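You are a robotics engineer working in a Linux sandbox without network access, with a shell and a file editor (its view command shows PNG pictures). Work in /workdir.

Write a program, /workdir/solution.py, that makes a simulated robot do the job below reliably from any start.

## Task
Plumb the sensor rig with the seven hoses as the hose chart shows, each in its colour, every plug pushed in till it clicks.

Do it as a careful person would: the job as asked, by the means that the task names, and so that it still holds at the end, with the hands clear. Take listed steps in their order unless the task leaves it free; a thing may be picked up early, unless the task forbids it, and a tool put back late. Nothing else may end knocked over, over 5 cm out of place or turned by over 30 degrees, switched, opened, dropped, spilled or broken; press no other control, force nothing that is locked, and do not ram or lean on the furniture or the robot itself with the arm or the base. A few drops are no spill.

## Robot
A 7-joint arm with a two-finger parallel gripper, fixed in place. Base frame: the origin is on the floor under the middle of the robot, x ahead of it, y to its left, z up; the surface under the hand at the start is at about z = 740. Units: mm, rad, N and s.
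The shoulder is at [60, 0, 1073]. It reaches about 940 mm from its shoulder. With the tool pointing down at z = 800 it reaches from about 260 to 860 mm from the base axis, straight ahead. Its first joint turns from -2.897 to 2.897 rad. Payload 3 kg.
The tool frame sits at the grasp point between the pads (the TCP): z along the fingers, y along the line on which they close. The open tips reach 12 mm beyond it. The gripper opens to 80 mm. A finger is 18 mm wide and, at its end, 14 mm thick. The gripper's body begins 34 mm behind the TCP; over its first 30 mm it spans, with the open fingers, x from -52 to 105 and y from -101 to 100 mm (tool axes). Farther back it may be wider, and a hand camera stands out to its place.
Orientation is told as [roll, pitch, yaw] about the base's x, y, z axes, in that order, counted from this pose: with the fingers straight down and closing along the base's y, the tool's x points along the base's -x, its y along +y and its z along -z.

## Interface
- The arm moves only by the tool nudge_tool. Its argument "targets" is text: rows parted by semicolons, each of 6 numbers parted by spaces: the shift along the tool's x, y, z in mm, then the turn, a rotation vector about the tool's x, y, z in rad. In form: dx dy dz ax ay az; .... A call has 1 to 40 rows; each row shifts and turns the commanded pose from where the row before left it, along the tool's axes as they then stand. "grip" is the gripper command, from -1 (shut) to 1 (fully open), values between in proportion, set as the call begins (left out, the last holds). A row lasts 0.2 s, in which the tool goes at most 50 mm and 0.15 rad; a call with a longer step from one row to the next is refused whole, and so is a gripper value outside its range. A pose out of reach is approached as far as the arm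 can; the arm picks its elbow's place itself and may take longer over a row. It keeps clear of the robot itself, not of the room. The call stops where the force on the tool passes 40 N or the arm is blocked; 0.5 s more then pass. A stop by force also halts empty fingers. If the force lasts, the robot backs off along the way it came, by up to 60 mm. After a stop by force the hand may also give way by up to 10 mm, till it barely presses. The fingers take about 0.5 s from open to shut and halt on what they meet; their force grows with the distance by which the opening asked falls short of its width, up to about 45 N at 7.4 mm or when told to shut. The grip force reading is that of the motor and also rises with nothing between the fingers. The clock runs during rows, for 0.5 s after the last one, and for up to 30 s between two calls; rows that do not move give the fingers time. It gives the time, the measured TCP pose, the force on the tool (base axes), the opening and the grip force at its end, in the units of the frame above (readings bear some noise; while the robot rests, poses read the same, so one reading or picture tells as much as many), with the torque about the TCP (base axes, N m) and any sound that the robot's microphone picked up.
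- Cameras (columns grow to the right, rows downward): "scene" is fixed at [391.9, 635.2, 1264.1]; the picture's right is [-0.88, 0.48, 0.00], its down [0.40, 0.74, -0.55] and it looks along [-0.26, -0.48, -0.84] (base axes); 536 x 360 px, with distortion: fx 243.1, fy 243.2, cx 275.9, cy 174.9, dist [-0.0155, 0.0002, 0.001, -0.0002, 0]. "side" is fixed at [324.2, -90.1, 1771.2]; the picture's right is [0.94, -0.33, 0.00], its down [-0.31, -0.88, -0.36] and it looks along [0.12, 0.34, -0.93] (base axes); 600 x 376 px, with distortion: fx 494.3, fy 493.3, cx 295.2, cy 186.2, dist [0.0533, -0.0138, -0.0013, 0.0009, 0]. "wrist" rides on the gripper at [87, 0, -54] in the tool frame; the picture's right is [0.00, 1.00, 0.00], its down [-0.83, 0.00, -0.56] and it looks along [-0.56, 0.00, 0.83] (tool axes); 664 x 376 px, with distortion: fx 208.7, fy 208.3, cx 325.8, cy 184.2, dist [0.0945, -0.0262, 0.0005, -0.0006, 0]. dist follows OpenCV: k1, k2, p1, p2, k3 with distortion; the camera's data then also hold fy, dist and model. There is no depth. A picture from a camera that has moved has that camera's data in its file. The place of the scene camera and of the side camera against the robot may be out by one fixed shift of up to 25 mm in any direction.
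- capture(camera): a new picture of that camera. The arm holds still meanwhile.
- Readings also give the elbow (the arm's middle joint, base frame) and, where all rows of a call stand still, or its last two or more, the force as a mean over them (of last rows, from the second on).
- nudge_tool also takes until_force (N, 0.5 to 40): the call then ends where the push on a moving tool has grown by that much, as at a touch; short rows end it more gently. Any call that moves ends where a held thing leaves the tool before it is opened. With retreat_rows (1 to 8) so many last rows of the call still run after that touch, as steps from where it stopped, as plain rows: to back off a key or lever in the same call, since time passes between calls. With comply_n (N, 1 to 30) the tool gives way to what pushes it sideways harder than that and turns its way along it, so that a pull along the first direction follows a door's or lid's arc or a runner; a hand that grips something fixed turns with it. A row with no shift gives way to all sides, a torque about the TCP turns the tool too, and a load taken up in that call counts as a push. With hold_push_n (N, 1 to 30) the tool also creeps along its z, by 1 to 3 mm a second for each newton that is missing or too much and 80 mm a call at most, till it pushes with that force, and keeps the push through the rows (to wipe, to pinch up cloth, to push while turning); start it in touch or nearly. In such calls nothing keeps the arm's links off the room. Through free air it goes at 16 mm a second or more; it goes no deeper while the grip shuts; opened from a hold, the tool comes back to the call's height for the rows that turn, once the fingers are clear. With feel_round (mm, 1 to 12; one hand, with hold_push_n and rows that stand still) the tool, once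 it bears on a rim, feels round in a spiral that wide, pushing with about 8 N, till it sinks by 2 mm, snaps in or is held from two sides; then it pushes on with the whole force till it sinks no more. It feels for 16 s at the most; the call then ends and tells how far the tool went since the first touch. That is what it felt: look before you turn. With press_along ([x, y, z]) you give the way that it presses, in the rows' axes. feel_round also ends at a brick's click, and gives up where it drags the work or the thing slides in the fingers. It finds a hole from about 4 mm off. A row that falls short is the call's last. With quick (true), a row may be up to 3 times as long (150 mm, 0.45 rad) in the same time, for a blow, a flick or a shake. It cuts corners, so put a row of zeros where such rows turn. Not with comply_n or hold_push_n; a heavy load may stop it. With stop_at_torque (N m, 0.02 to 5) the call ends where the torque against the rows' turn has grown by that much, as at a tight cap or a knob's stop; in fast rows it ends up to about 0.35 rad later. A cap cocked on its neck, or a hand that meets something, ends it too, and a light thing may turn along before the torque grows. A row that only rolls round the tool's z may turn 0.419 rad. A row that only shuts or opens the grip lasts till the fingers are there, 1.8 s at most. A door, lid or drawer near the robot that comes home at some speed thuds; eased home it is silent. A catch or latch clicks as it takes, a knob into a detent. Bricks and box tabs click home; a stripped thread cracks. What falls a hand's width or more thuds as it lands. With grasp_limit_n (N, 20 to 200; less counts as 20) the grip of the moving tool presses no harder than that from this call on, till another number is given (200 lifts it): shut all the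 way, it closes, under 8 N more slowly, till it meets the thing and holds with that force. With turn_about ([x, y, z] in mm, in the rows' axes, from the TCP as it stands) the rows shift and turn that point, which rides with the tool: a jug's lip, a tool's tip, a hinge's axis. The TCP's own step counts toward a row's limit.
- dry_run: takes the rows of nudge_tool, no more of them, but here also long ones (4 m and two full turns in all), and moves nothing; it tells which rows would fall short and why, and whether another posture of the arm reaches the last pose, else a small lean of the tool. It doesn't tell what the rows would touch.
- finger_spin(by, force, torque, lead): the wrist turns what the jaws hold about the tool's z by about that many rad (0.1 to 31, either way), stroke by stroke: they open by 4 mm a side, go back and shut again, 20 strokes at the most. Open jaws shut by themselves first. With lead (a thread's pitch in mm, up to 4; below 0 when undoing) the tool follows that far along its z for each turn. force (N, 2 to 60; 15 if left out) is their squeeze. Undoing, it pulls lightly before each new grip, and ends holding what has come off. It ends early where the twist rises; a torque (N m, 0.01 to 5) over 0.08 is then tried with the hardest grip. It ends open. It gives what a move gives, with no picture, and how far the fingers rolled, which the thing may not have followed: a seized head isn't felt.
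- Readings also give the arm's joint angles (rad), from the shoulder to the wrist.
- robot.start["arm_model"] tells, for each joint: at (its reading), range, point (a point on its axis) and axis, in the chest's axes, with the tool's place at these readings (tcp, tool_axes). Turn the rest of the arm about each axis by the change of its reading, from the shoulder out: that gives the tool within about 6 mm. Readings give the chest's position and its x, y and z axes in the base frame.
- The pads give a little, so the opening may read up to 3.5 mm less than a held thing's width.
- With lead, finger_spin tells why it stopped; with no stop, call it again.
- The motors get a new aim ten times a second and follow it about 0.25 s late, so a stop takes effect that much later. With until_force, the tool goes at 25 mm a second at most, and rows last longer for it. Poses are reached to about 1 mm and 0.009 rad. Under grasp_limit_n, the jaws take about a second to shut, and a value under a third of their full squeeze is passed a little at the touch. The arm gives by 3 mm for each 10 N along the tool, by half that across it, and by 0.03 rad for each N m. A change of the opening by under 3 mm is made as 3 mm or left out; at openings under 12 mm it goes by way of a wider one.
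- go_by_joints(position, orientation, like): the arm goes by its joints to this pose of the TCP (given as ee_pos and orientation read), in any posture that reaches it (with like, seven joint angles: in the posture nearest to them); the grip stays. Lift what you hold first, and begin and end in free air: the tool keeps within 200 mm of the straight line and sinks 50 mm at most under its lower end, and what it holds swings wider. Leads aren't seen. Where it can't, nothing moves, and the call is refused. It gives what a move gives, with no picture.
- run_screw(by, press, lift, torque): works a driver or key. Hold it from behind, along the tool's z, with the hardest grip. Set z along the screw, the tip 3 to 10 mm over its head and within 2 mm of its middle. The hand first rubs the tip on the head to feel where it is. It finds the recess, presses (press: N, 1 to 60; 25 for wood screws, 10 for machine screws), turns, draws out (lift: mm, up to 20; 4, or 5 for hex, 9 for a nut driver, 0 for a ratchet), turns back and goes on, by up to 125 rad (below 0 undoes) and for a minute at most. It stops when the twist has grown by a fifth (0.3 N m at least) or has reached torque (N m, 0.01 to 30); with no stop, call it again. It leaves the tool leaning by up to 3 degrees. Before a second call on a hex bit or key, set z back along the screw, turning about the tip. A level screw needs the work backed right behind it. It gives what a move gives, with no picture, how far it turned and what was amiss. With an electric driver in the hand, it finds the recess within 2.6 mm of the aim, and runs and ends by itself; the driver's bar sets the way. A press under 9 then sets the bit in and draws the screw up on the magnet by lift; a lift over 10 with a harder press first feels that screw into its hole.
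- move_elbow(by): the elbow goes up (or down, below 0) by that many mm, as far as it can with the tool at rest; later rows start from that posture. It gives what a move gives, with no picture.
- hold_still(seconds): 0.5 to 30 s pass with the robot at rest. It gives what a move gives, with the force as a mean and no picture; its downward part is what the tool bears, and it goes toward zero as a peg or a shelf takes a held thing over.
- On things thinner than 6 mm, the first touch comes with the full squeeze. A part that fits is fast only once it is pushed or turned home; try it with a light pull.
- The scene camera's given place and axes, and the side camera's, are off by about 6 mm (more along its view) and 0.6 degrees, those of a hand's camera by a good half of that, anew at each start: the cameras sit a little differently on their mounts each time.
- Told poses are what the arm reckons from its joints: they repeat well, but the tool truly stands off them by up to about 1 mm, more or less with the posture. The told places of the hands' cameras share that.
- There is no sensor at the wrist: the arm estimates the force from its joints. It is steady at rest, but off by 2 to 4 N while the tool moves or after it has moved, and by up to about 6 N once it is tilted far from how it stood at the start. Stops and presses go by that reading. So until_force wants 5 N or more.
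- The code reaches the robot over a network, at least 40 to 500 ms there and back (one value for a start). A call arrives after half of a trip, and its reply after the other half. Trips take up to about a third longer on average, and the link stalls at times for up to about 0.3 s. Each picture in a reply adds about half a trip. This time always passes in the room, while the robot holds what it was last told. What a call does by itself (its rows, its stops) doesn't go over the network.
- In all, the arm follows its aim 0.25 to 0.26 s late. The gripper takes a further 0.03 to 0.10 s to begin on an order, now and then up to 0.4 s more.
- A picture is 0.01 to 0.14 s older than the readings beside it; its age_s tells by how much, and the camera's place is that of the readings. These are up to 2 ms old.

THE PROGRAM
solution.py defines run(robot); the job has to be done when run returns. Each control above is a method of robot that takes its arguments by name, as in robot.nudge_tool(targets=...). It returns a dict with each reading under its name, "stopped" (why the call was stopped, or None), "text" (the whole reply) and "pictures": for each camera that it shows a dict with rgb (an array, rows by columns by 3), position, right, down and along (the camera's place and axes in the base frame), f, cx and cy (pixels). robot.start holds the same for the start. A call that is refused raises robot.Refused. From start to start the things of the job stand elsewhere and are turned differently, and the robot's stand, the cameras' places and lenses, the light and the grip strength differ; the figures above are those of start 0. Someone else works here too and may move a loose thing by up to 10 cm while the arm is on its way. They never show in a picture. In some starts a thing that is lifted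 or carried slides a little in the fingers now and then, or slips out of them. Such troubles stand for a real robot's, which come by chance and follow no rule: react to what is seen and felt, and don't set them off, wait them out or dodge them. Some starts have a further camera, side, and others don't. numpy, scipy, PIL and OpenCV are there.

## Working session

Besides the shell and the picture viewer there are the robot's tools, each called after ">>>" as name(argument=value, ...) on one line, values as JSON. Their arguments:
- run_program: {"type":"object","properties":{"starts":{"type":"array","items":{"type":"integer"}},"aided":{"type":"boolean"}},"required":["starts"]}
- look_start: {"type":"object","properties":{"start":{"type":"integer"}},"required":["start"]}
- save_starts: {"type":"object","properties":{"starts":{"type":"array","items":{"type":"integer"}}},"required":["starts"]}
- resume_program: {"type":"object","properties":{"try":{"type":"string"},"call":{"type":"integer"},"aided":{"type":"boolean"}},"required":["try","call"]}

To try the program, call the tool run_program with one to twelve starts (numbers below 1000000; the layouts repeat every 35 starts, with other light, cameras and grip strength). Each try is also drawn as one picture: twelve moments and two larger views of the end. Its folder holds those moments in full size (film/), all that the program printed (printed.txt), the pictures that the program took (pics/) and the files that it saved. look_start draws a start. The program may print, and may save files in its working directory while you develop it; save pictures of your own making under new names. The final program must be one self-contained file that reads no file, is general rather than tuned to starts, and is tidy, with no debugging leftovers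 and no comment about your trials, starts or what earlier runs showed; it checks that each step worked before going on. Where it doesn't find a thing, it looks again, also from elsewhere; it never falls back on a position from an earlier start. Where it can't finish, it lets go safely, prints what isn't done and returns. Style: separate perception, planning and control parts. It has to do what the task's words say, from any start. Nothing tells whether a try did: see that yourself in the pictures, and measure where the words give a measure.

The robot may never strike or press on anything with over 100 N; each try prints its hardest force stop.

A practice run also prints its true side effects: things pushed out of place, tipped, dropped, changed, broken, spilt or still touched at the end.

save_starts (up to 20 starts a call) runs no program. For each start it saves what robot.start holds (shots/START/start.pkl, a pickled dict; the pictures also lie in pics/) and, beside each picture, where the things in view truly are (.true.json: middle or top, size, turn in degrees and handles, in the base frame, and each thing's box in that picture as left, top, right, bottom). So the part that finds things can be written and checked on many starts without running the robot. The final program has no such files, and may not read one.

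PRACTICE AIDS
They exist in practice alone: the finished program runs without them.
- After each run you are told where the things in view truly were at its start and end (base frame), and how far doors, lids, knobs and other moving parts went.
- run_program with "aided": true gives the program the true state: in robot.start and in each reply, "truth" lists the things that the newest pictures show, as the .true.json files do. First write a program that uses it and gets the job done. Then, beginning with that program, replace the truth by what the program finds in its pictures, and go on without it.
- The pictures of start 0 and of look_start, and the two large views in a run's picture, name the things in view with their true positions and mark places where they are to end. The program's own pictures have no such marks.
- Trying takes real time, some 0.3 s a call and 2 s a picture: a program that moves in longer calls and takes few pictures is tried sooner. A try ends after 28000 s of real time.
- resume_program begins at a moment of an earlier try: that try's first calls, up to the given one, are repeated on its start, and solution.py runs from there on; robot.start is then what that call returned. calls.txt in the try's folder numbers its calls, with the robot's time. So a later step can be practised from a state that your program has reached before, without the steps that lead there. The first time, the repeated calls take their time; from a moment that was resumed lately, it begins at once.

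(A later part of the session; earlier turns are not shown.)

```bash
cd /workdir; cat src/b_see.py
```

```text
# ======================================================================================
# Perception
# ======================================================================================

class View:
    """A picture with its camera.

    `error` is the camera's shift and turn on its mount, `gains` undo its colour cast, `pose` is that
    of the hand it rides on, and `covers` are the corner points of the hand's parts in front of it.
    """

    def __init__(self, picture, error=np.zeros(6), gains=np.ones(3), pose=None, covers=()):
        self.picture, self.gains, self.pose, self.covers = picture, gains, pose, covers
        self.rgb = picture["rgb"]
        self._likeness = {}
        u, _, vt = np.linalg.svd(np.column_stack([picture[k] for k in ("right", "down", "along")]))
        self.told_axes = u @ vt
        self.focal = np.array([picture["f"], picture.get("fy", picture["f"])])
        self.middle = np.array([picture["cx"], picture["cy"]])
        self.lens = picture.get("dist", [0.0] * 5)
        self.correct(error)

    def correct(self, error):
        self.position = np.array(self.picture["position"], float) + self.told_axes @ error[:3]
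        self.axes = self.told_axes @ Rotation.from_rotvec(error[3:]).as_matrix()

    def project(self, points):
        """Pixels of points (..., 3); what lies behind the camera lands far outside the picture."""
        local = (points - self.position) @ self.axes
        depth = np.maximum(local[..., 2], 1.0)
        x, y = local[..., 0] / depth, local[..., 1] / depth
        r2 = x * x + y * y
        k1, k2, p1, p2, k3 = self.lens[:5]
        gain = 1 + r2 * (k1 + r2 * (k2 + r2 * k3))
        pixels = np.stack([x * gain + 2 * p1 * x * y + p2 * (r2 + 2 * x * x),
                           y * gain + 2 * p2 * x * y + p1 * (r2 + 2 * y * y)], -1)
        pixels = pixels * self.focal + self.middle
        pixels[r2 > 3.3] = -1000.0
        return pixels

    def shows(self, points, border=0):
        pixels = self.project(points)
        size = np.array(self.rgb.shape[1::-1])
        return np.all((pixels >= border) & (pixels <= size - 1 - border), axis=-1)

    def sample(self, image, points, outside=0.0):
        """Values of an image of this view at the pixels of points (..., 3)."""
        pixels = self.project(points).astype(np.float32)
        rows = pixels.reshape(-1, pixels.shape[-2], 2)
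        values = cv2.remap(image, rows, None, cv2.INTER_LINEAR, borderValue=outside)
        return values.reshape(pixels.shape[:-1] + image.shape[2:])

    def likeness(self, colour):
        """An image that is about 1 higher on a hose of this colour than around it; NaN if covered."""
        if colour not in self._likeness:
            rgb = cv2.GaussianBlur(self.rgb * self.gains, (0, 0), 0.6).astype(np.float32)
            r, g, b = np.moveaxis(rgb / (rgb.max(-1, keepdims=True) + 10), -1, 0)
            if colour == "white":
                image = np.log(rgb.min(-1) + 25) / 0.35
            else:
                image = {"red": (r - g - (g - b).clip(0)) / 0.55, "yellow": (np.minimum(r, g) - b - 0.1) / 0.45,
                         "blue": (b - g - 0.04) / 0.4, "green": (g - np.maximum(r, b)) / 0.42}[colour].clip(0, 1.1)
            for corners in self.covers:
                pixels = self.project(self.pose.to_base(corners)).astype(np.int32)
                cv2.fillConvexPoly(image, cv2.convexHull(pixels[pixels[:, 0] > -1000]), float("nan"))
            self._likeness[colour] = image
        return self._likeness[colour]

    def colour_at(self, colour, points):
        return self.sample(self.likeness(colour), points, np.nan)


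def level_grid(centre, half_x, half_y, step):
    """Points (rows along y, columns along x, 3) of a level rectangle."""
    x, y = np.meshgrid(np.arange(-half_x, half_x + step / 2, step),
                       np.arange(-half_y, half_y + step / 2, step))
    return np.stack([x, y, np.zeros_like(x)], -1) + centre


def find_rig(view):
    """Search a view for the pattern of the orange port caps; gives (caps matched, rig)."""
    step, pad = 3.0, 80
    red, green, blue = np.moveaxis(view.rgb.astype(np.float32), -1, 0)
    orange = np.minimum(red - green, 2.5 * (green - blue) + 10).clip(0) / (red + green + blue + 40)
    grid = level_grid(np.array([540.0, 0.0, BENCH_Z]), 450, 750, step)
    caps = {}
    for height in {port[2] for port in PORTS.values()}:
        seen = cv2.GaussianBlur(view.sample(orange, grid + UP * height), (0, 0), 1.3)
        spots = cv2.GaussianBlur(cv2.morphologyEx(seen, cv2.MORPH_TOPHAT, np.ones((9, 9))), (0, 0), 1)
        caps[height] = np.pad(((spots - 0.01) / 0.05).clip(0, 1), pad)
    rows, columns = grid.shape[:2]
    best = (0.0, None)
    for yaw in deg(np.arange(-180, 180, 2.0)):
        votes = np.zeros((rows, columns), np.float32)
        for x, y, height in Rig(np.zeros(3), yaw).to_base(list(PORTS.values())):
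            row, column = round(y / step) + pad, round(x / step) + pad
            votes += caps[round(height, 1)][row:row + rows, column:column + columns]
        _, score, _, (column, row) = cv2.minMaxLoc(cv2.GaussianBlur(votes, (0, 0), 1))
        if score > best[0]:
            best = (score, Rig(grid[row, column], yaw))
    return best


def match_port(view, guess, reach):
    """Find an empty port's ring within `reach` of a guess; gives (likeness, place on its level)."""
    step, half = 0.4, 6.4
    if not view.shows(guess[None], 8)[0]:
        return 0.0, guess
    radius = np.linalg.norm(level_grid(np.zeros(3), half, half, step), axis=-1)
    ring = cv2.GaussianBlur((radius > 3.2).astype(np.float32), (0, 0), 1.3)
    warmth = view.rgb[..., 0].astype(np.float32) - view.rgb[..., 2]
    patch = view.sample(warmth, level_grid(guess, reach + half, reach + half, step))
    scores = cv2.matchTemplate(patch, ring, cv2.TM_CCOEFF_NORMED, mask=(radius < 6.2).astype(np.float32))
    scores = np.nan_to_num(scores, posinf=0, neginf=0)
    _, score, _, (column, row) = cv2.minMaxLoc(scores)
    if min(row, column) == 0 or max(row, column) == len(scores) - 1:
        return 0.0, guess

    def peak(before, after):
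        return 0.5 * (before - after) / min(before - 2 * score + after, -1e-6)

    x = column + peak(scores[row, column - 1], scores[row, column + 1])
    y = row + peak(scores[row - 1, column], scores[row + 1, column])
    return score, guess + np.array([x * step - reach, y * step - reach, 0.0])


def fit_rig(views, rig, error, free_camera, names=tuple(PORTS)):
    """Refine the rig's pose, and the camera's mounting if free, from the empty ports in the views.

    Gives (rig, camera error, number of sightings that agree).
    """
    values = np.r_[rig.origin, rig.yaw, error]
    first = values.copy()
    slack = np.r_[30, 30, 0.15, 0.2, 8, 8, 8, 0.02, 0.02, 0.02]
    if not free_camera:
        slack[2], slack[4:] = 0.01, slack[4:] * 1e-4
    agreeing = 0
    for reach in (16.0, 6.0, 4.0):
        sightings = []
        for view in views:
            view.correct(values[4:])
            found = {name: match_port(view, Rig(values[:3], values[3]).port(name), reach) for name in names}
            found = {name: place for name, (score, place) in found.items() if score > 0.75}
            if found:
                pixels = view.project(np.array(list(found.values())))
                sightings.append((view, np.array([PORTS[name] for name in found]), pixels))
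        if not sightings:
            return rig, error, 0

        def misfit(scaled):
            trial = first + scaled * slack
            misses = []
            for view, ports, pixels in sightings:
                view.correct(trial[4:])
                misses.append((view.project(Rig(trial[:3], trial[3]).to_base(ports)) - pixels).ravel())
            return np.r_[np.concatenate(misses), 0.4 * scaled]

        result = least_squares(misfit, (values - first) / slack, loss="soft_l1", f_scale=0.5)
        values = first + result.x * slack
        agreeing = int(np.sum(np.linalg.norm(result.fun[:-10].reshape(-1, 2), axis=1) < 1.5))
    return Rig(values[:3], values[3]), values[4:], agreeing


def colour_gains(views, rig):
    """The factors that make the top of the rig's grey block read neutral."""
    top = rig.to_base(level_grid(UP * BLOCKS[1][4], 50, 50, 5))
    pixels = np.concatenate([view.sample(view.rgb, top)[view.shows(top)] for view in views])
    grey = np.median(pixels, axis=0)
    return grey.mean() / grey


def known_mean(values, axis=None, unknown=np.nan):
    """The mean of the values that are not NaN."""
    known = np.isfinite(values)
    count = known.sum(axis)
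    return np.where(count > 0, np.where(known, values, 0).sum(axis) / np.maximum(count, 1), unknown)


def barrel_outline(plug, eye, grow):
    """Points on the outline of a barrel, enlarged by `grow`, as seen from `eye`.

    Gives four rows: the two sides, then the end at the tip and the end at the hose.
    """
    ray = unit(plug.centre - eye)
    side = unit(np.cross(plug.axis, ray))
    bulge = np.cross(plug.axis, side) * np.sign(plug.axis @ ray)
    along = np.outer(np.linspace(-9.5, 9.5, 6), plug.axis)
    angles = deg([-58, -48, -38, 38, 48, 58])
    radius, half = BARREL_RADIUS + grow, BARREL_HALF + grow
    end = half * plug.axis + radius * (np.outer(np.sin(angles), side) + np.outer(np.cos(angles), bulge))
    return plug.centre + np.stack([along + radius * side, along - radius * side, end, -end])


def outline_contrasts(view, colour, plug, width):
    """How much more of the colour lies inside than outside the four parts of a plug's outline."""
    rings = np.stack([barrel_outline(plug, view.position, grow) for grow in (-width, width)])
    inner, outer = view.colour_at(colour, rings)
    return known_mean((inner - outer).clip(-0.5, 1.5), axis=1)


def outline_match(views, colour, plug, width):
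    return known_mean(np.array([outline_contrasts(view, colour, plug, width) for view in views]), 0, 0.0).mean()


def barrel_score(views, colour, plug):
    """How well the views show an evenly coloured barrel, set off all round, at this place."""
    scores = []
    for view in views:
        inside = view.colour_at(colour, np.concatenate([barrel_outline(plug, view.position, g) for g in (-3, -5.5)]))
        around = view.colour_at(colour, barrel_outline(plug, view.position, 2.5))
        if np.isfinite(inside).all() and np.isfinite(around).mean() > 0.7:
            dimmest, brightest = np.percentile(inside, [15, 85])
            set_off = min(1.0, dimmest - np.nanpercentile(around, 75))
            scores.append(set_off - max(0.0, brightest - dimmest - 0.6))
    return float(np.mean(scores)) if scores else 0.0


def hose_behind(views, colour, plug):
    """How clearly a hose leaves the end of the plug that is taken for its rear."""
    scores = []
    for view in views:
        side = unit(np.cross(plug.axis, plug.centre - view.position))
        behind = plug.centre - np.outer([24, 27, 30, 33, 36], plug.axis)
        fan = view.colour_at(colour, behind[:, None] + np.outer(np.arange(-9, 9.1, 1.5), side))
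        scores.append(known_mean(fan[:, 2:-2].max(axis=1) - np.median(fan, axis=1)))
    return known_mean(np.array(scores), unknown=0.0)


def fit_plug(views, colour, guess, rests_at=None):
    """Fit a plug to its outlines in the views, lying flat at the height `rests_at` if that is given."""
    def plug_at(values):
        rise, z = (0.0, rests_at) if rests_at is not None else (values[3] / 12, values[4])
        return Plug(np.r_[values[:2], z], level(values[2] / 12) * np.cos(rise) + UP * np.sin(rise))

    values = np.r_[guess.centre[:2], 12 * heading_of(guess.axis), 12 * np.arcsin(guess.axis[2]), guess.centre[2]]
    values = values[:3 if rests_at is not None else 5]
    for width in (2.2, 1.2):
        simplex = values + np.vstack([np.zeros(len(values)), np.eye(len(values)) * width])
        values = minimize(lambda trial: -outline_match(views, colour, plug_at(trial), width), values,
                          method="Nelder-Mead", options={"initial_simplex": simplex, "xatol": 0.1, "fatol": 0.003}).x
    plug = plug_at(values)
    return replace(plug, score=barrel_score(views, colour, plug))


def barrel_kernels(angle, step):
    """Averaging kernels for three strips inside a flat barrel and four strips around it."""
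    grid = level_grid(np.zeros(3), 20, 20, step)
    along, across = grid @ level(angle), grid @ level(angle + np.pi / 2)

    def strip(along_at, along_half, across_at, across_half):
        weights = ((along_half - np.abs(along - along_at)) / step + 0.5).clip(0, 1)
        weights *= ((across_half - np.abs(across - across_at)) / step + 0.5).clip(0, 1)
        return (weights / weights.sum()).astype(np.float32)

    return ([strip(0, 9, offset, 1.5) for offset in (-3.7, 0, 3.7)],
            [strip(0, 9, offset, 1.5) for offset in (-10, 10)]
            + [(strip(end, 2, -6, 1.5) + strip(end, 2, 6, 1.5)) / 2 for end in (-17.5, 17.5)])


def barrel_guesses(views, colour, rig, centre, reach, heights):
    """Rough places of barrels around a point, the likeliest first."""
    step = 2.0
    angles = deg(np.arange(0, 180, 15))
    kernels = [barrel_kernels(angle, step) for angle in angles]
    grid = level_grid(centre * [1, 1, 0], reach + 20, reach + 20, step)
    scores = np.zeros((len(heights), len(angles)) + grid.shape[:2], np.float32)
    for i, height in enumerate(heights):
        maps = [view.colour_at(colour, grid + UP * height) for view in views]
        seen = [cv2.erode(np.isfinite(m).astype(np.uint8), np.ones((11, 11)), borderValue=0) for m in maps]
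        for image, valid in zip(maps, seen):
            image = np.nan_to_num(image, nan=float(known_mean(image, unknown=0.0)))
            for j, (inside, around) in enumerate(kernels):
                contrast = (np.min([cv2.filter2D(image, -1, kernel) for kernel in inside], axis=0)
                            - np.max([cv2.filter2D(image, -1, kernel) for kernel in around], axis=0))
                scores[i, j] += contrast.clip(-0.3, 1) * valid
        scores[i] /= np.maximum(np.sum(seen, axis=0), 1 if len(heights) < 3 else 2)
        scores[i][:, rig.floor(grid) > height - 3] = 0
    best = scores.max(axis=(0, 1))
    guesses = []
    while len(guesses) < 10:
        _, score, _, (column, row) = cv2.minMaxLoc(best)
        if score < 0.25:
            break
        i, j = np.unravel_index(scores[:, :, row, column].argmax(), scores.shape[:2])
        guesses.append(Plug(grid[row, column] + UP * heights[i], level(angles[j]), score))
        cv2.circle(best, (column, row), 6, 0.0, -1)
    return guesses


def rest_plug(views, colour, guess, rig):
    """Fit a loose plug; one that is about level with the bench or a mat is taken to lie flat on it."""
    heights = rig.origin[2] + BARREL_RADIUS + np.array([0.0, MAT])
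    if guess.centre[2] > heights[1] + 1:
        guess = fit_plug(views, colour, guess)
        if guess.centre[2] > heights[1] + 6:
            return guess
    return max((fit_plug(views, colour, guess, height) for height in heights),
               key=lambda plug: outline_match(views, colour, plug, 1.2))


def measure_plug(close, distant, colour, guess, rig):
    """Fit a plug in close views from its side and from above; its hose may prop up its rear."""
    rough = rest_plug(distant + close, colour, guess, rig)
    plug = fit_plug(close, colour, rough)
    if outline_match(close[:1], colour, plug, 1.2) < 0.35:
        plug = rough
    if abs(plug.axis[2]) < np.sin(deg(4)) and plug.centre[2] < rig.origin[2] + MAT + BARREL_RADIUS + 3:
        plug = fit_plug(close[1:], colour, plug, plug.centre[2])
    return plug


def loose_plugs(views, colour, rig, centre, reach, on_rig):
    """The plugs of a colour that lie within `reach` of a point."""
    heights = rig.origin[2] + BARREL_RADIUS + MAT * np.arange(9 if on_rig else 2)
    plugs = []
    for guess in barrel_guesses(views, colour, rig, centre, reach, heights):
        if all(np.linalg.norm(guess.centre - other.centre) > 18 for other in plugs):
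            plug = rest_plug(views, colour, guess, rig)
            plug = max(plug, replace(plug, axis=-plug.axis), key=lambda facing: hose_behind(views, colour, facing))
            grounded = -4 < plug.centre[2] - BARREL_RADIUS - rig.floor(plug.centre) < 40
            if (plug.score > 0.55 and grounded and abs(plug.axis[2]) < 0.85
                    and (colour != "white" or hose_behind(views, colour, plug) > 0.35)
                    and all(np.linalg.norm(plug.centre - other.centre) > 12 for other in plugs)):
                plugs.append(plug)
    return plugs


def held_match(view, hold, offsets):
    """How well a view shows the held plug when that is shifted by offsets (along, across).

    In the hand's shade a plug may be darker or lighter than what is behind it, so any step in
    colour counts for an edge; steps along the barrel count against it.
    """
    image = cv2.GaussianBlur(np.log(view.rgb.astype(np.float32) + 15), (0, 0), 0.8)

    def colours(points):
        places = hold.centre + (offsets[:, None] + points.reshape(-1, 2)) @ np.array([hold.axis, [0, 1, 0]])
        return view.sample(image, view.pose.to_base(places)).reshape(len(offsets), *points.shape[:2], 3)

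    def strength(steps):
        return np.tanh(np.linalg.norm(steps, axis=-1) / 0.5).reshape(len(offsets), -1).mean(axis=1)

    ends = np.array([PLUG_EDGES, PLUG_EDGES * [1, -1]]).reshape(-1, 2, 2)
    way = ends[:, 1:] - ends[:, :1]
    normals = 0.6 * way[..., ::-1] * [1, -1] / np.linalg.norm(way, axis=-1, keepdims=True)
    edges = ends[:, :1] + way * np.linspace(0, 1, 5)[:, None]
    barrel = colours(level_grid(np.zeros(3), 10, 4, 2)[..., :2])
    return strength((colours(edges + normals) - colours(edges - normals)).mean(axis=2)) - 0.7 * strength(np.diff(barrel, axis=2))


def fit_held(views, hold):
    """Find how far a held plug has slid along its axis, and its place across it; gives (score, hold)."""
    best = np.zeros(2)
    for reach, step in (((21, 2.5), 0.5), ((0.6, 0.6), 0.1)):
        offsets = best + level_grid(np.zeros(3), *reach, step).reshape(-1, 3)[:, :2]
        scores = np.mean([held_match(view, hold, offsets) for view in views], axis=0)
        scores -= 0.04 * np.tanh((offsets[:, 0] / 6) ** 2)
        best = offsets[scores.argmax()]
    return float(scores.max()), replace(hold, centre=hold.centre + best[0] * hold.axis + [0, best[1], 0])
```

```bash
cd /workdir; cat src/c_plan.py src/d_arm.py
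```

```text
# ======================================================================================
# Planning
# ======================================================================================

OPENING = 27.0          # wide enough for a barrel, narrow enough to pass beside the next one
TRAVEL_Z = 925.0        # above the arches of the plugged hoses
FREE_Z = 975.0          # no plugged hose can be pulled up so far
HANGING_Z = 1080.0      # a held hose hangs free of the bench
CROSSING_Z = 1200.0     # it hangs free of the rig and its hoses
LAY_DISTANCE = 220.0    # from a port to where the far plug of its hose is laid
FULL_STRETCH = 700.0    # from the shoulder to the wrist
LEAST_LEAN = deg(29)    # of a hold that can be swung upright in a port

# What stands around the rig, in its frame: the chart that leans behind it and a bin on its right.
CHART_FACE = np.array([(160 + 0.36 * z, y, z) for y in range(-330, 221, 15) for z in range(0, 311, 15)])
BIN = level_grid(np.array([120.0, -620.0, 130.0]), 120, 120, 20).reshape(-1, 3)


def ring(centre, radius):
    return np.array([centre + radius * level(angle) for angle in deg(np.arange(0, 360, 45))])


def distance_to_segments(point, segments):
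    """The level distance from a point to the nearest of some segments."""
    distances = [np.inf]
    for start, end in segments:
        way, offset = (end - start)[:2], (point - start)[:2]
        distances.append(np.linalg.norm(offset - way * np.clip(offset @ way / (way @ way), 0, 1)))
    return min(distances)


def hose_span(plug):
    """The stretch that a plug and its half of a folded hose take up on a mat."""
    return plug.centre + TIP * plug.axis, plug.centre - 160 * plug.axis


class Obstacles:
    """Points on everything rigid that the hand could meet."""

    def __init__(self, rig, seated, lying, mats):
        tops = [np.stack(np.meshgrid(np.linspace(x0, x1, (x1 - x0) // 8), np.linspace(y0, y1, (y1 - y0) // 8), top), -1)
                for x0, x1, y0, y1, top in BLOCKS]
        beside_mats = mats.outside(rig.to_base(CHART_FACE * [0, 1, 0] + CHART_FACE[0] * [1, 0, 0])) > 130
        points = [rig.to_base(part.reshape(-1, 3)) for part in tops + [CHART_FACE[beside_mats], BIN]]
        points += [ring(rig.port(name), 8) for name in PORTS]
        points += [ring(rig.port(name) + UP * height, radius)
                   for name in seated for height, radius in ((12, 6.5), (24, 6.5), (33, 3))]
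        for plug in lying:
            side = unit(np.cross(plug.axis, UP))
            points.append([plug.centre + along * plug.axis + BARREL_RADIUS * out
                           for along in (-12, -4, 4, 12) for out in (side, UP, -side)])
        self.points = np.concatenate(points)
        self.ground = rig.origin[2] + MAT
        self._planes = {}

    def clearance(self, pose, opening):
        """How far the hand stays from everything; the fingers, which have to go close, get 4 mm extra."""
        if opening not in self._planes:
            self._planes[opening] = [np.unique(ConvexHull(part).equations.round(6), axis=0)
                                     for part in finger_corners(opening) + list(HAND)]
        near = pose.to_tool(self.points[np.linalg.norm(self.points - pose.position, axis=1) < 340])
        gaps = [(near @ planes[:, :3].T + planes[:, 3]).max(axis=1).min(initial=99) for planes in self._planes[opening]]
        above_ground = pose.to_base(np.concatenate(HAND))[:, 2].min() - self.ground + MAT
        return min(gaps[0] + 4, gaps[1] + 4, above_ground, *gaps[2:])


def crowding(clearance):
    return 3 * max(0.0, 9 - clearance)


def near_wrist_stop(pose):
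    """A cost that grows as the hand's heading nears the one that the wrist cannot take."""
    return max(0.0, 35 - abs(np.degrees(wrap(pose.heading - heading_of(pose.position) - deg(45)))))


def unwound(pose):
    """A pose's heading, counted so that turning between two of them avoids the wrist's stop."""
    middle = heading_of(pose.position) + deg(225)
    return middle + wrap(pose.heading - middle)


def stretch(position, axes):
    """How far the wrist is from the shoulder with the tool at this place."""
    way = position - 207 * axes[:, 2] - SHOULDER
    along = way @ axes[:, 2]
    return np.hypot(along, np.sqrt(max(0.0, way @ way - along ** 2)) - 88)


def overreach(pose):
    """A cost that grows as the arm has to stretch for a pose."""
    length = stretch(pose.position, pose.axes)
    return 0.5 * max(0.0, length - 650) + 5 * max(0.0, length - FULL_STRETCH)


def leaned_into_reach(position, axes):
    """The tool's axes, leaned away from the shoulder as far as it takes to reach a place."""
    if stretch(position, axes) <= FULL_STRETCH + 5:
        return axes
    outward = unit(position - SHOULDER)
    hinge, most = unit(np.cross(axes[:, 2], outward)), max(0.0, np.arccos(axes[:, 2] @ outward) - deg(25))

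    def leaned(angle):
        return Rotation.from_rotvec(angle * hinge).as_matrix() @ axes

    def excess(angle):
        return stretch(position, leaned(angle)) - FULL_STRETCH - 5

    return leaned(most if excess(most) > 0 else brentq(excess, 0, most))


def viewing(point, heading, tilt, distance):
    """The pose from which the hand's camera looks at a point."""
    return Pose.placing(CAMERA + CAMERA_LOOKS * distance, point, heading, tilt)


def grasp(plug, lean, skew=0.0):
    """The pose that takes a lying plug, the fingertips just clear of the ground, and the hold it gives."""
    axis, down = np.array([np.cos(lean), 0, np.sin(lean)]), np.array([-np.sin(lean), 0, np.cos(lean)])
    depth = 12 * np.cos(lean) + 9 * abs(np.sin(lean)) - BARREL_RADIUS + 1
    hold = Hold(5 * max(0.0, lean / deg(45)) * axis + depth * down, lean)
    return Pose.placing(hold.centre, plug.centre, heading_of(plug.axis) + skew, -lean - np.arcsin(plug.axis[2])), hold


def plan_grasps(plug, obstacles):
    """The free ways to take a plug as (cost, pose, hold), the best first."""
    options = []
    for lean, skew in itertools.product((45, 40, 35, 30, 15, 0, -15), (0, 10, -10, 20, -20)):
        pose, hold = grasp(plug, deg(lean), deg(skew))
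        clearance = obstacles.clearance(pose, OPENING)
        if clearance > 1 and abs(pose.tilt) < deg(55) and stretch(pose.position, pose.axes) < FULL_STRETCH - 3:
            cost = 45 - lean + 100 * (hold.lean < LEAST_LEAN) + 0.9 * abs(skew) + crowding(clearance + 4)
            options.append((cost + overreach(pose), pose, hold))
    return sorted(options, key=lambda option: option[0])


def side_looks(pose, obstacles):
    """Poses beside a grasp from which the camera sees whether the plug lies flat, the freest first."""
    left = level(pose.heading + np.pi / 2)
    looks = [pose.shifted(UP * height + left * side) for height, side in ((70, 110), (70, -110), (120, 130), (120, -130))]
    room = [min(obstacles.clearance(look, OPENING), 60) - 0.3 * look.position[2] for look in looks]
    return [looks[i] for i in np.argsort(room)[::-1] if obstacles.clearance(looks[i], OPENING) > 15]


@dataclass
class Insertion:
    """The poses with the slanted tip just short of the port's post, with the plug turned upright
    against the post, and with the plug home."""
    at_post: Pose
    turned: Pose
    home: Pose

    @staticmethod
    def into(port, hold, heading, tilt):
        upright = hold.upright(tilt)
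        touching = port - (POST_RADIUS + BALL) * level(heading) - 3.5 * UP
        return Insertion(Pose.placing(hold.ball, touching - 4.5 * level(heading), heading, tilt),
                         Pose.placing(upright.ball, touching, heading, tilt),
                         Pose.placing(upright.centre, port + UP * BARREL_HALF, heading, tilt))


def plan_insertions(port, hold, hose_from, obstacles):
    """The free ways to plug into a port, the best first; the hose had best trail towards `hose_from`."""
    options = []
    for heading, tilt in itertools.product(deg(np.arange(0, 360, 10)), (10, 15, 20, 25, 30)):
        insertion = Insertion.into(port, hold, heading, deg(tilt))
        clearance = min(obstacles.clearance(insertion.at_post, 12.0) + 2, obstacles.clearance(insertion.home, 22.0))
        if clearance > 1 and stretch(insertion.home.position, insertion.home.axes) < FULL_STRETCH - 8:
            off_line = abs(np.degrees(wrap(heading - heading_of(port - hose_from))))
            cost = 0.2 * off_line + 1.2 * abs(tilt - 21) + crowding(clearance) + near_wrist_stop(insertion.home)
            options.append((cost, insertion))
    return [option[1] for option in sorted(options, key=lambda option: option[0])]


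class Mats:
    """The parts of the two mats that the hoses took up: flat ground to lay plugs on."""

    def __init__(self, rig, plugs):
        self.height = rig.origin[2] + MAT + BARREL_RADIUS
        self.edges = []
        for on_left in (True, False):
            side = [plug for plug in plugs if (rig.to_rig(plug.centre)[1] > 0) == on_left]
            if side:
                behind = -unit(sum(plug.axis * np.sign(plug.axis @ (rig.origin - plug.centre)) for plug in side))
                corners = np.concatenate([ring(plug.centre + way * behind, 10) for plug in side for way in (0, 140)])
                self.edges.append(ConvexHull(corners[:, :2]).equations)
        if not self.edges:
            raise Trouble("no hoses were found")

    def outside(self, points):
        """How far points lie off the mats."""
        return np.min([(points[..., :2] @ edges[:, :2].T + edges[:, 2]).max(axis=-1) for edges in self.edges], axis=0)

    def cost_of_lying(self, centre, heading, obstacles, spare):
        """How hard it would be to take up a plug that is laid down here, and that plug."""
        plug = Plug(np.r_[centre[:2], self.height], level(heading))
        spans = [hose_span(other) for other in spare]
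        room = min(distance_to_segments(plug.centre + along * plug.axis, spans) for along in (-30, 10, 50))
        cost = 3 * max(0.0, 50 - room) + 0.2 * max(0.0, 100 - room) + 2 * max(0.0, self.outside(centre) + 15)
        if cost > 150:
            return 150 + cost, plug
        steep, shallow = (grasp(plug, deg(lean))[0] for lean in (35, 45))
        return (cost + 0.6 * near_wrist_stop(steep) + overreach(shallow)
                + crowding(obstacles.clearance(steep.shifted(-10 * plug.axis), OPENING))
                + 0.3 * crowding(obstacles.clearance(shallow, OPENING))), plug


def plan_lay_out(rig, ports, taken, mats, obstacles, spare):
    """Choose the port to be plugged first and where the far plug of the hose is laid meanwhile.

    Gives (cost, port, far plug).
    """
    options = []
    for name, heading in itertools.product(ports, deg(np.arange(0, 360, 3))):
        port = rig.port(name)
        cost, plug = mats.cost_of_lying(port + LAY_DISTANCE * level(heading), heading, obstacles, spare)
        over_rig = np.mean(rig.floor(port + np.outer(np.arange(0, LAY_DISTANCE, 10), level(heading))) > rig.origin[2])
        other = rig.port(ports.replace(name, ""))
        twist = abs(unwound(Pose(other, heading_of(other - port), 0)) - unwound(Pose(plug.centre, heading, 0)))
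        effort = 40 * over_rig + 12 * twist + 0.02 * np.linalg.norm(plug.centre - taken.centre)
        options.append((cost + effort, name, plug))
    return min(options, key=lambda option: option[0])


def plan_set_down(plug, anchor, mats, obstacles, spare):
    """A handier place for an awkward plug, near where it lay and, if plugged, within its hose's reach."""
    options = []
    for heading in deg(np.arange(0, 360, 10)):
        if anchor is None:
            places = [(plug.centre + distance * level(heading), heading_of(plug.axis) + deg(turn))
                      for distance in (50, 100, 150, 200, 260) for turn in (-90, -45, 0, 45, 90)]
        else:
            places = [(anchor + distance * level(heading), heading) for distance in (180, 200, 220)]
        for centre, facing in places:
            cost, place = mats.cost_of_lying(centre, facing, obstacles, spare)
            effort = 0.05 * np.linalg.norm(place.centre - plug.centre) + 4 * (1 - place.axis @ plug.axis)
            options.append((cost + effort, place))
    return min(options, key=lambda option: option[0])[1]


def has_twin(plug, plugs, rig):
    """Whether a plug still lies as supplied: beside the other end of its hose, facing the rig."""
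    return plug.axis @ unit(rig.origin - plug.centre) > 0.3 and any(
        other is not plug and other.axis @ plug.axis > 0.85 and np.linalg.norm(other.centre - plug.centre) < 60
        for other in plugs)


# ======================================================================================
# Control
# ======================================================================================

# Ways to shed a hose from the hand: ahead and left in mm, tilt and turn in degrees.
ESCAPES = ((-40, 0, 15, 0), (-40, 0, 15, 0), (0, 50, 0, -30), (0, -100, 0, 60), (60, 50, -30, -30),
           (50, 0, -30, 0), (-30, 50, 30, 45), (-30, -100, 30, -90), (0, 50, -30, 45), (0, 0, 0, 0))


class Trouble(Exception):
    """A step that did not work out."""


class Arm:
    """The robot's controls in terms of poses."""

    def __init__(self, robot):
        self.robot = robot
        self.reading = robot.start
        self.aim = self.pose.position
        self.clicked = False
        self.popped = False

    def note(self, reply):
        """Keep a reply's readings and sounds."""
        if "ee_pos" in reply and "orientation" in reply:
            self.reading = reply
        self.clicked |= "snap" in str(reply.get("heard"))
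        self.popped |= "pop" in str(reply.get("heard"))
        return reply

    @property
    def axes(self):
        return Rotation.from_euler("xyz", self.reading["orientation"]).as_matrix() @ np.diag([-1.0, 1.0, -1.0])

    @property
    def pose(self):
        axes = self.axes
        return Pose(np.array(self.reading["ee_pos"], float),
                    np.arctan2(axes[0, 1], -axes[1, 1]), np.arctan2(-axes[2, 0], -axes[2, 2]))

    @property
    def force(self):
        return np.array(self.reading.get("mean force") or self.reading["force"], float)

    @property
    def width(self):
        return self.reading["grip_width"]

    @property
    def wound_heading(self):
        """The hand's heading, counted on as the wrist has turned."""
        here = self.pose
        by_wrist = heading_of(here.position) + np.pi - self.reading["joint angles"][6]
        return by_wrist + wrap(here.heading - by_wrist)

    def _rows(self, poses, step, turn):
        """Rows that lead through the poses in steps of at most `step` and `turn`."""
        rows, position, axes = [], self.aim, self.axes
        start = np.r_[position, self.wound_heading, self.pose.tilt]
        for pose in poses:
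            turning = wrap(pose.heading - start[3])
            if abs(turning) > deg(10) or near_wrist_stop(pose) == 0:
                turning = unwound(pose) - start[3]
            change = np.r_[pose.position - start[:3], turning, pose.tilt - start[4]]
            count = int(max(1, np.ceil(np.linalg.norm(change[:3]) / step), np.ceil(np.linalg.norm(change[3:]) / turn)))
            for stage in start + np.outer(np.arange(1, count + 1) / count, change):
                way = stage[:3] - position
                twist = Rotation.from_matrix(axes.T @ leaned_into_reach(stage[:3], tool_axes(*stage[3:]))).as_rotvec()
                parts = int(np.linalg.norm(twist) / (1.05 * turn)) + 1
                for _ in range(parts):
                    rows.append(np.r_[axes.T @ way, twist] / parts)
                    axes = axes @ Rotation.from_rotvec(twist / parts).as_matrix()
                position = stage[:3]
            start = start + change
        return rows

    @staticmethod
    def _text(rows):
        return "; ".join(" ".join("%.5f" % value for value in row) for row in rows)

    def _send(self, rows, end, **options):
        """Run rows that end at the position `end`; tells whether all of them ran."""
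        for first in range(0, len(rows), 40):
            if self.note(self.robot.nudge_tool(targets=self._text(rows[first:first + 40]), **options))["stopped"]:
                self.aim = self.pose.position
                return False
        self.aim = end
        return True

    def reaches(self, *poses):
        if stretch(poses[-1].position, poses[-1].axes) > FULL_STRETCH + 5:
            return False
        return "every row is in reach" in self.robot.dry_run(targets=self._text(self._rows(poses, 250, 0.7)[:40]))

    def feel(self, *poses, speed=20.0, force=7.0, **options):
        """Move slowly through poses; tells whether something was touched on the way."""
        return not self._send(self._rows(poses, speed * 0.2, 0.05), poses[-1].position, until_force=force, **options)

    def move(self, *poses, speed=240.0, **options):
        """Move through free air."""
        ran = self._send(self._rows(poses, speed * 0.2, 0.14), poses[-1].position, **options)
        miss = self.pose.position - self.aim
        self.aim = self.aim + miss * (1.0 if np.linalg.norm(miss) > 3 else 0.4)
        wanted = leaned_into_reach(poses[-1].position, poses[-1].axes)
        if not ran or np.linalg.norm(miss) > 12 or (self.axes * wanted).sum() < 2.98:
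            raise Trouble(self.reading["stopped"] or "a pose was out of reach")

    def shift(self, *shifts, rest=0, **options):
        """Shift the commanded pose by one vector a row, then stand still for `rest` rows."""
        rows = [np.r_[self.axes.T @ shift, 0, 0, 0] for shift in shifts] + [np.zeros(6)] * rest
        return self._send(rows, self.aim + np.sum(shifts, axis=0), **options)

    def rock(self, turn, point, shift):
        """Turn the hand about a point of the room while shifting it; tells whether nothing stopped it."""
        row = np.r_[self.axes.T @ shift, self.axes.T @ turn] / 3
        return self._send([row] * 3, self.aim + shift + np.cross(turn, self.aim - point),
                          turn_about=self.pose.to_tool(point).tolist())

    def grip(self, opening, **options):
        self.shift(rest=1, grip=opening / 40 - 1, **options)

    def unfold(self):
        """Bring the arm by its joints back into an easy posture, high over the bench."""
        bearing = heading_of(self.pose.position)
        posture = [bearing, -0.25, 0.0, 2.4, 0.0, 1.0, -0.8]
        for radius, height in ((450, HANGING_Z), (520, HANGING_Z + 60), (400, HANGING_Z - 40)):
            try:
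                self.note(self.robot.go_by_joints(position=(radius * level(bearing) + UP * height).tolist(),
                                                  orientation=[0.0, 0.0, float(wrap(bearing + 0.8))], like=posture))
                break
            except self.robot.Refused:
                continue
        self.aim = self.pose.position

    @property
    def skew(self):
        """How far the shoulder has turned away from the hand."""
        return abs(wrap(self.reading["joint angles"][0] - heading_of(self.pose.position - 207 * self.axes[:, 2] - SHOULDER)))

    def raise_elbow(self):
        """The elbow wanders off to a side as the hand turns, which brings joints to their stops."""
        if self.skew > 0.35:
            self.note(self.robot.move_elbow(by=250))

    def withdraw(self):
        """Rise from among the hoses, backing out from under any that has caught on the hand."""
        for ahead, left, tilt, turn in ESCAPES:
            here = self.pose
            if here.position[2] > FREE_Z - 10 or not self.feel(here.at_height(FREE_Z), speed=25, force=9):
                return
            here = self.pose.shifted(UP * -10)
            aside = here.shifted(ahead * level(here.heading) + left * level(here.heading + np.pi / 2))
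            self.feel(here, replace(aside, heading=here.heading + deg(turn), tilt=np.clip(here.tilt + deg(tilt), -0.8, 0.9)), speed=25)
        raise Trouble("the hand is caught in the hoses")

    def over(self, pose):
        """The way to a pose above the hoses: straight up from here if need be, then across."""
        here = self.pose
        rise = [here.at_height(TRAVEL_Z)] if here.position[2] < TRAVEL_Z - 10 else []
        return rise + [pose.at_height(max(TRAVEL_Z, pose.position[2]))]


class Eye:
    """The hand's camera."""

    def __init__(self, arm):
        self.arm = arm
        self.error = np.zeros(6)
        self.gains = np.ones(3)

    def look(self):
        picture = self.arm.note(self.arm.robot.capture(camera="wrist"))["pictures"]["wrist"]
        return View(picture, self.error, self.gains, self.arm.pose, finger_corners(self.arm.width) + [PALM_EDGE])

    def look_from(self, *choices):
        """A view from the first of some poses that is in reach."""
        for pose in choices:
            way = self.arm.over(pose)
            if self.arm.reaches(*way):
                self.arm.move(*way)
                return self.look()
        raise Trouble("no place to look from is in reach")

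    def look_over(self, point, offsets, turn=0.0):
        """Views of a point from the robot's side, the hand offset (outward, sideways) for each."""
        outward = heading_of(point)
        return [self.look_from(*[
            viewing(point + (out - back) * level(outward) + side * level(outward + np.pi / 2),
                    outward + np.pi + turn + deg(twist), deg(-12), 280)
            for twist in (0, 45, -45) for back in (0, 60, 120)]) for out, side in offsets]
```

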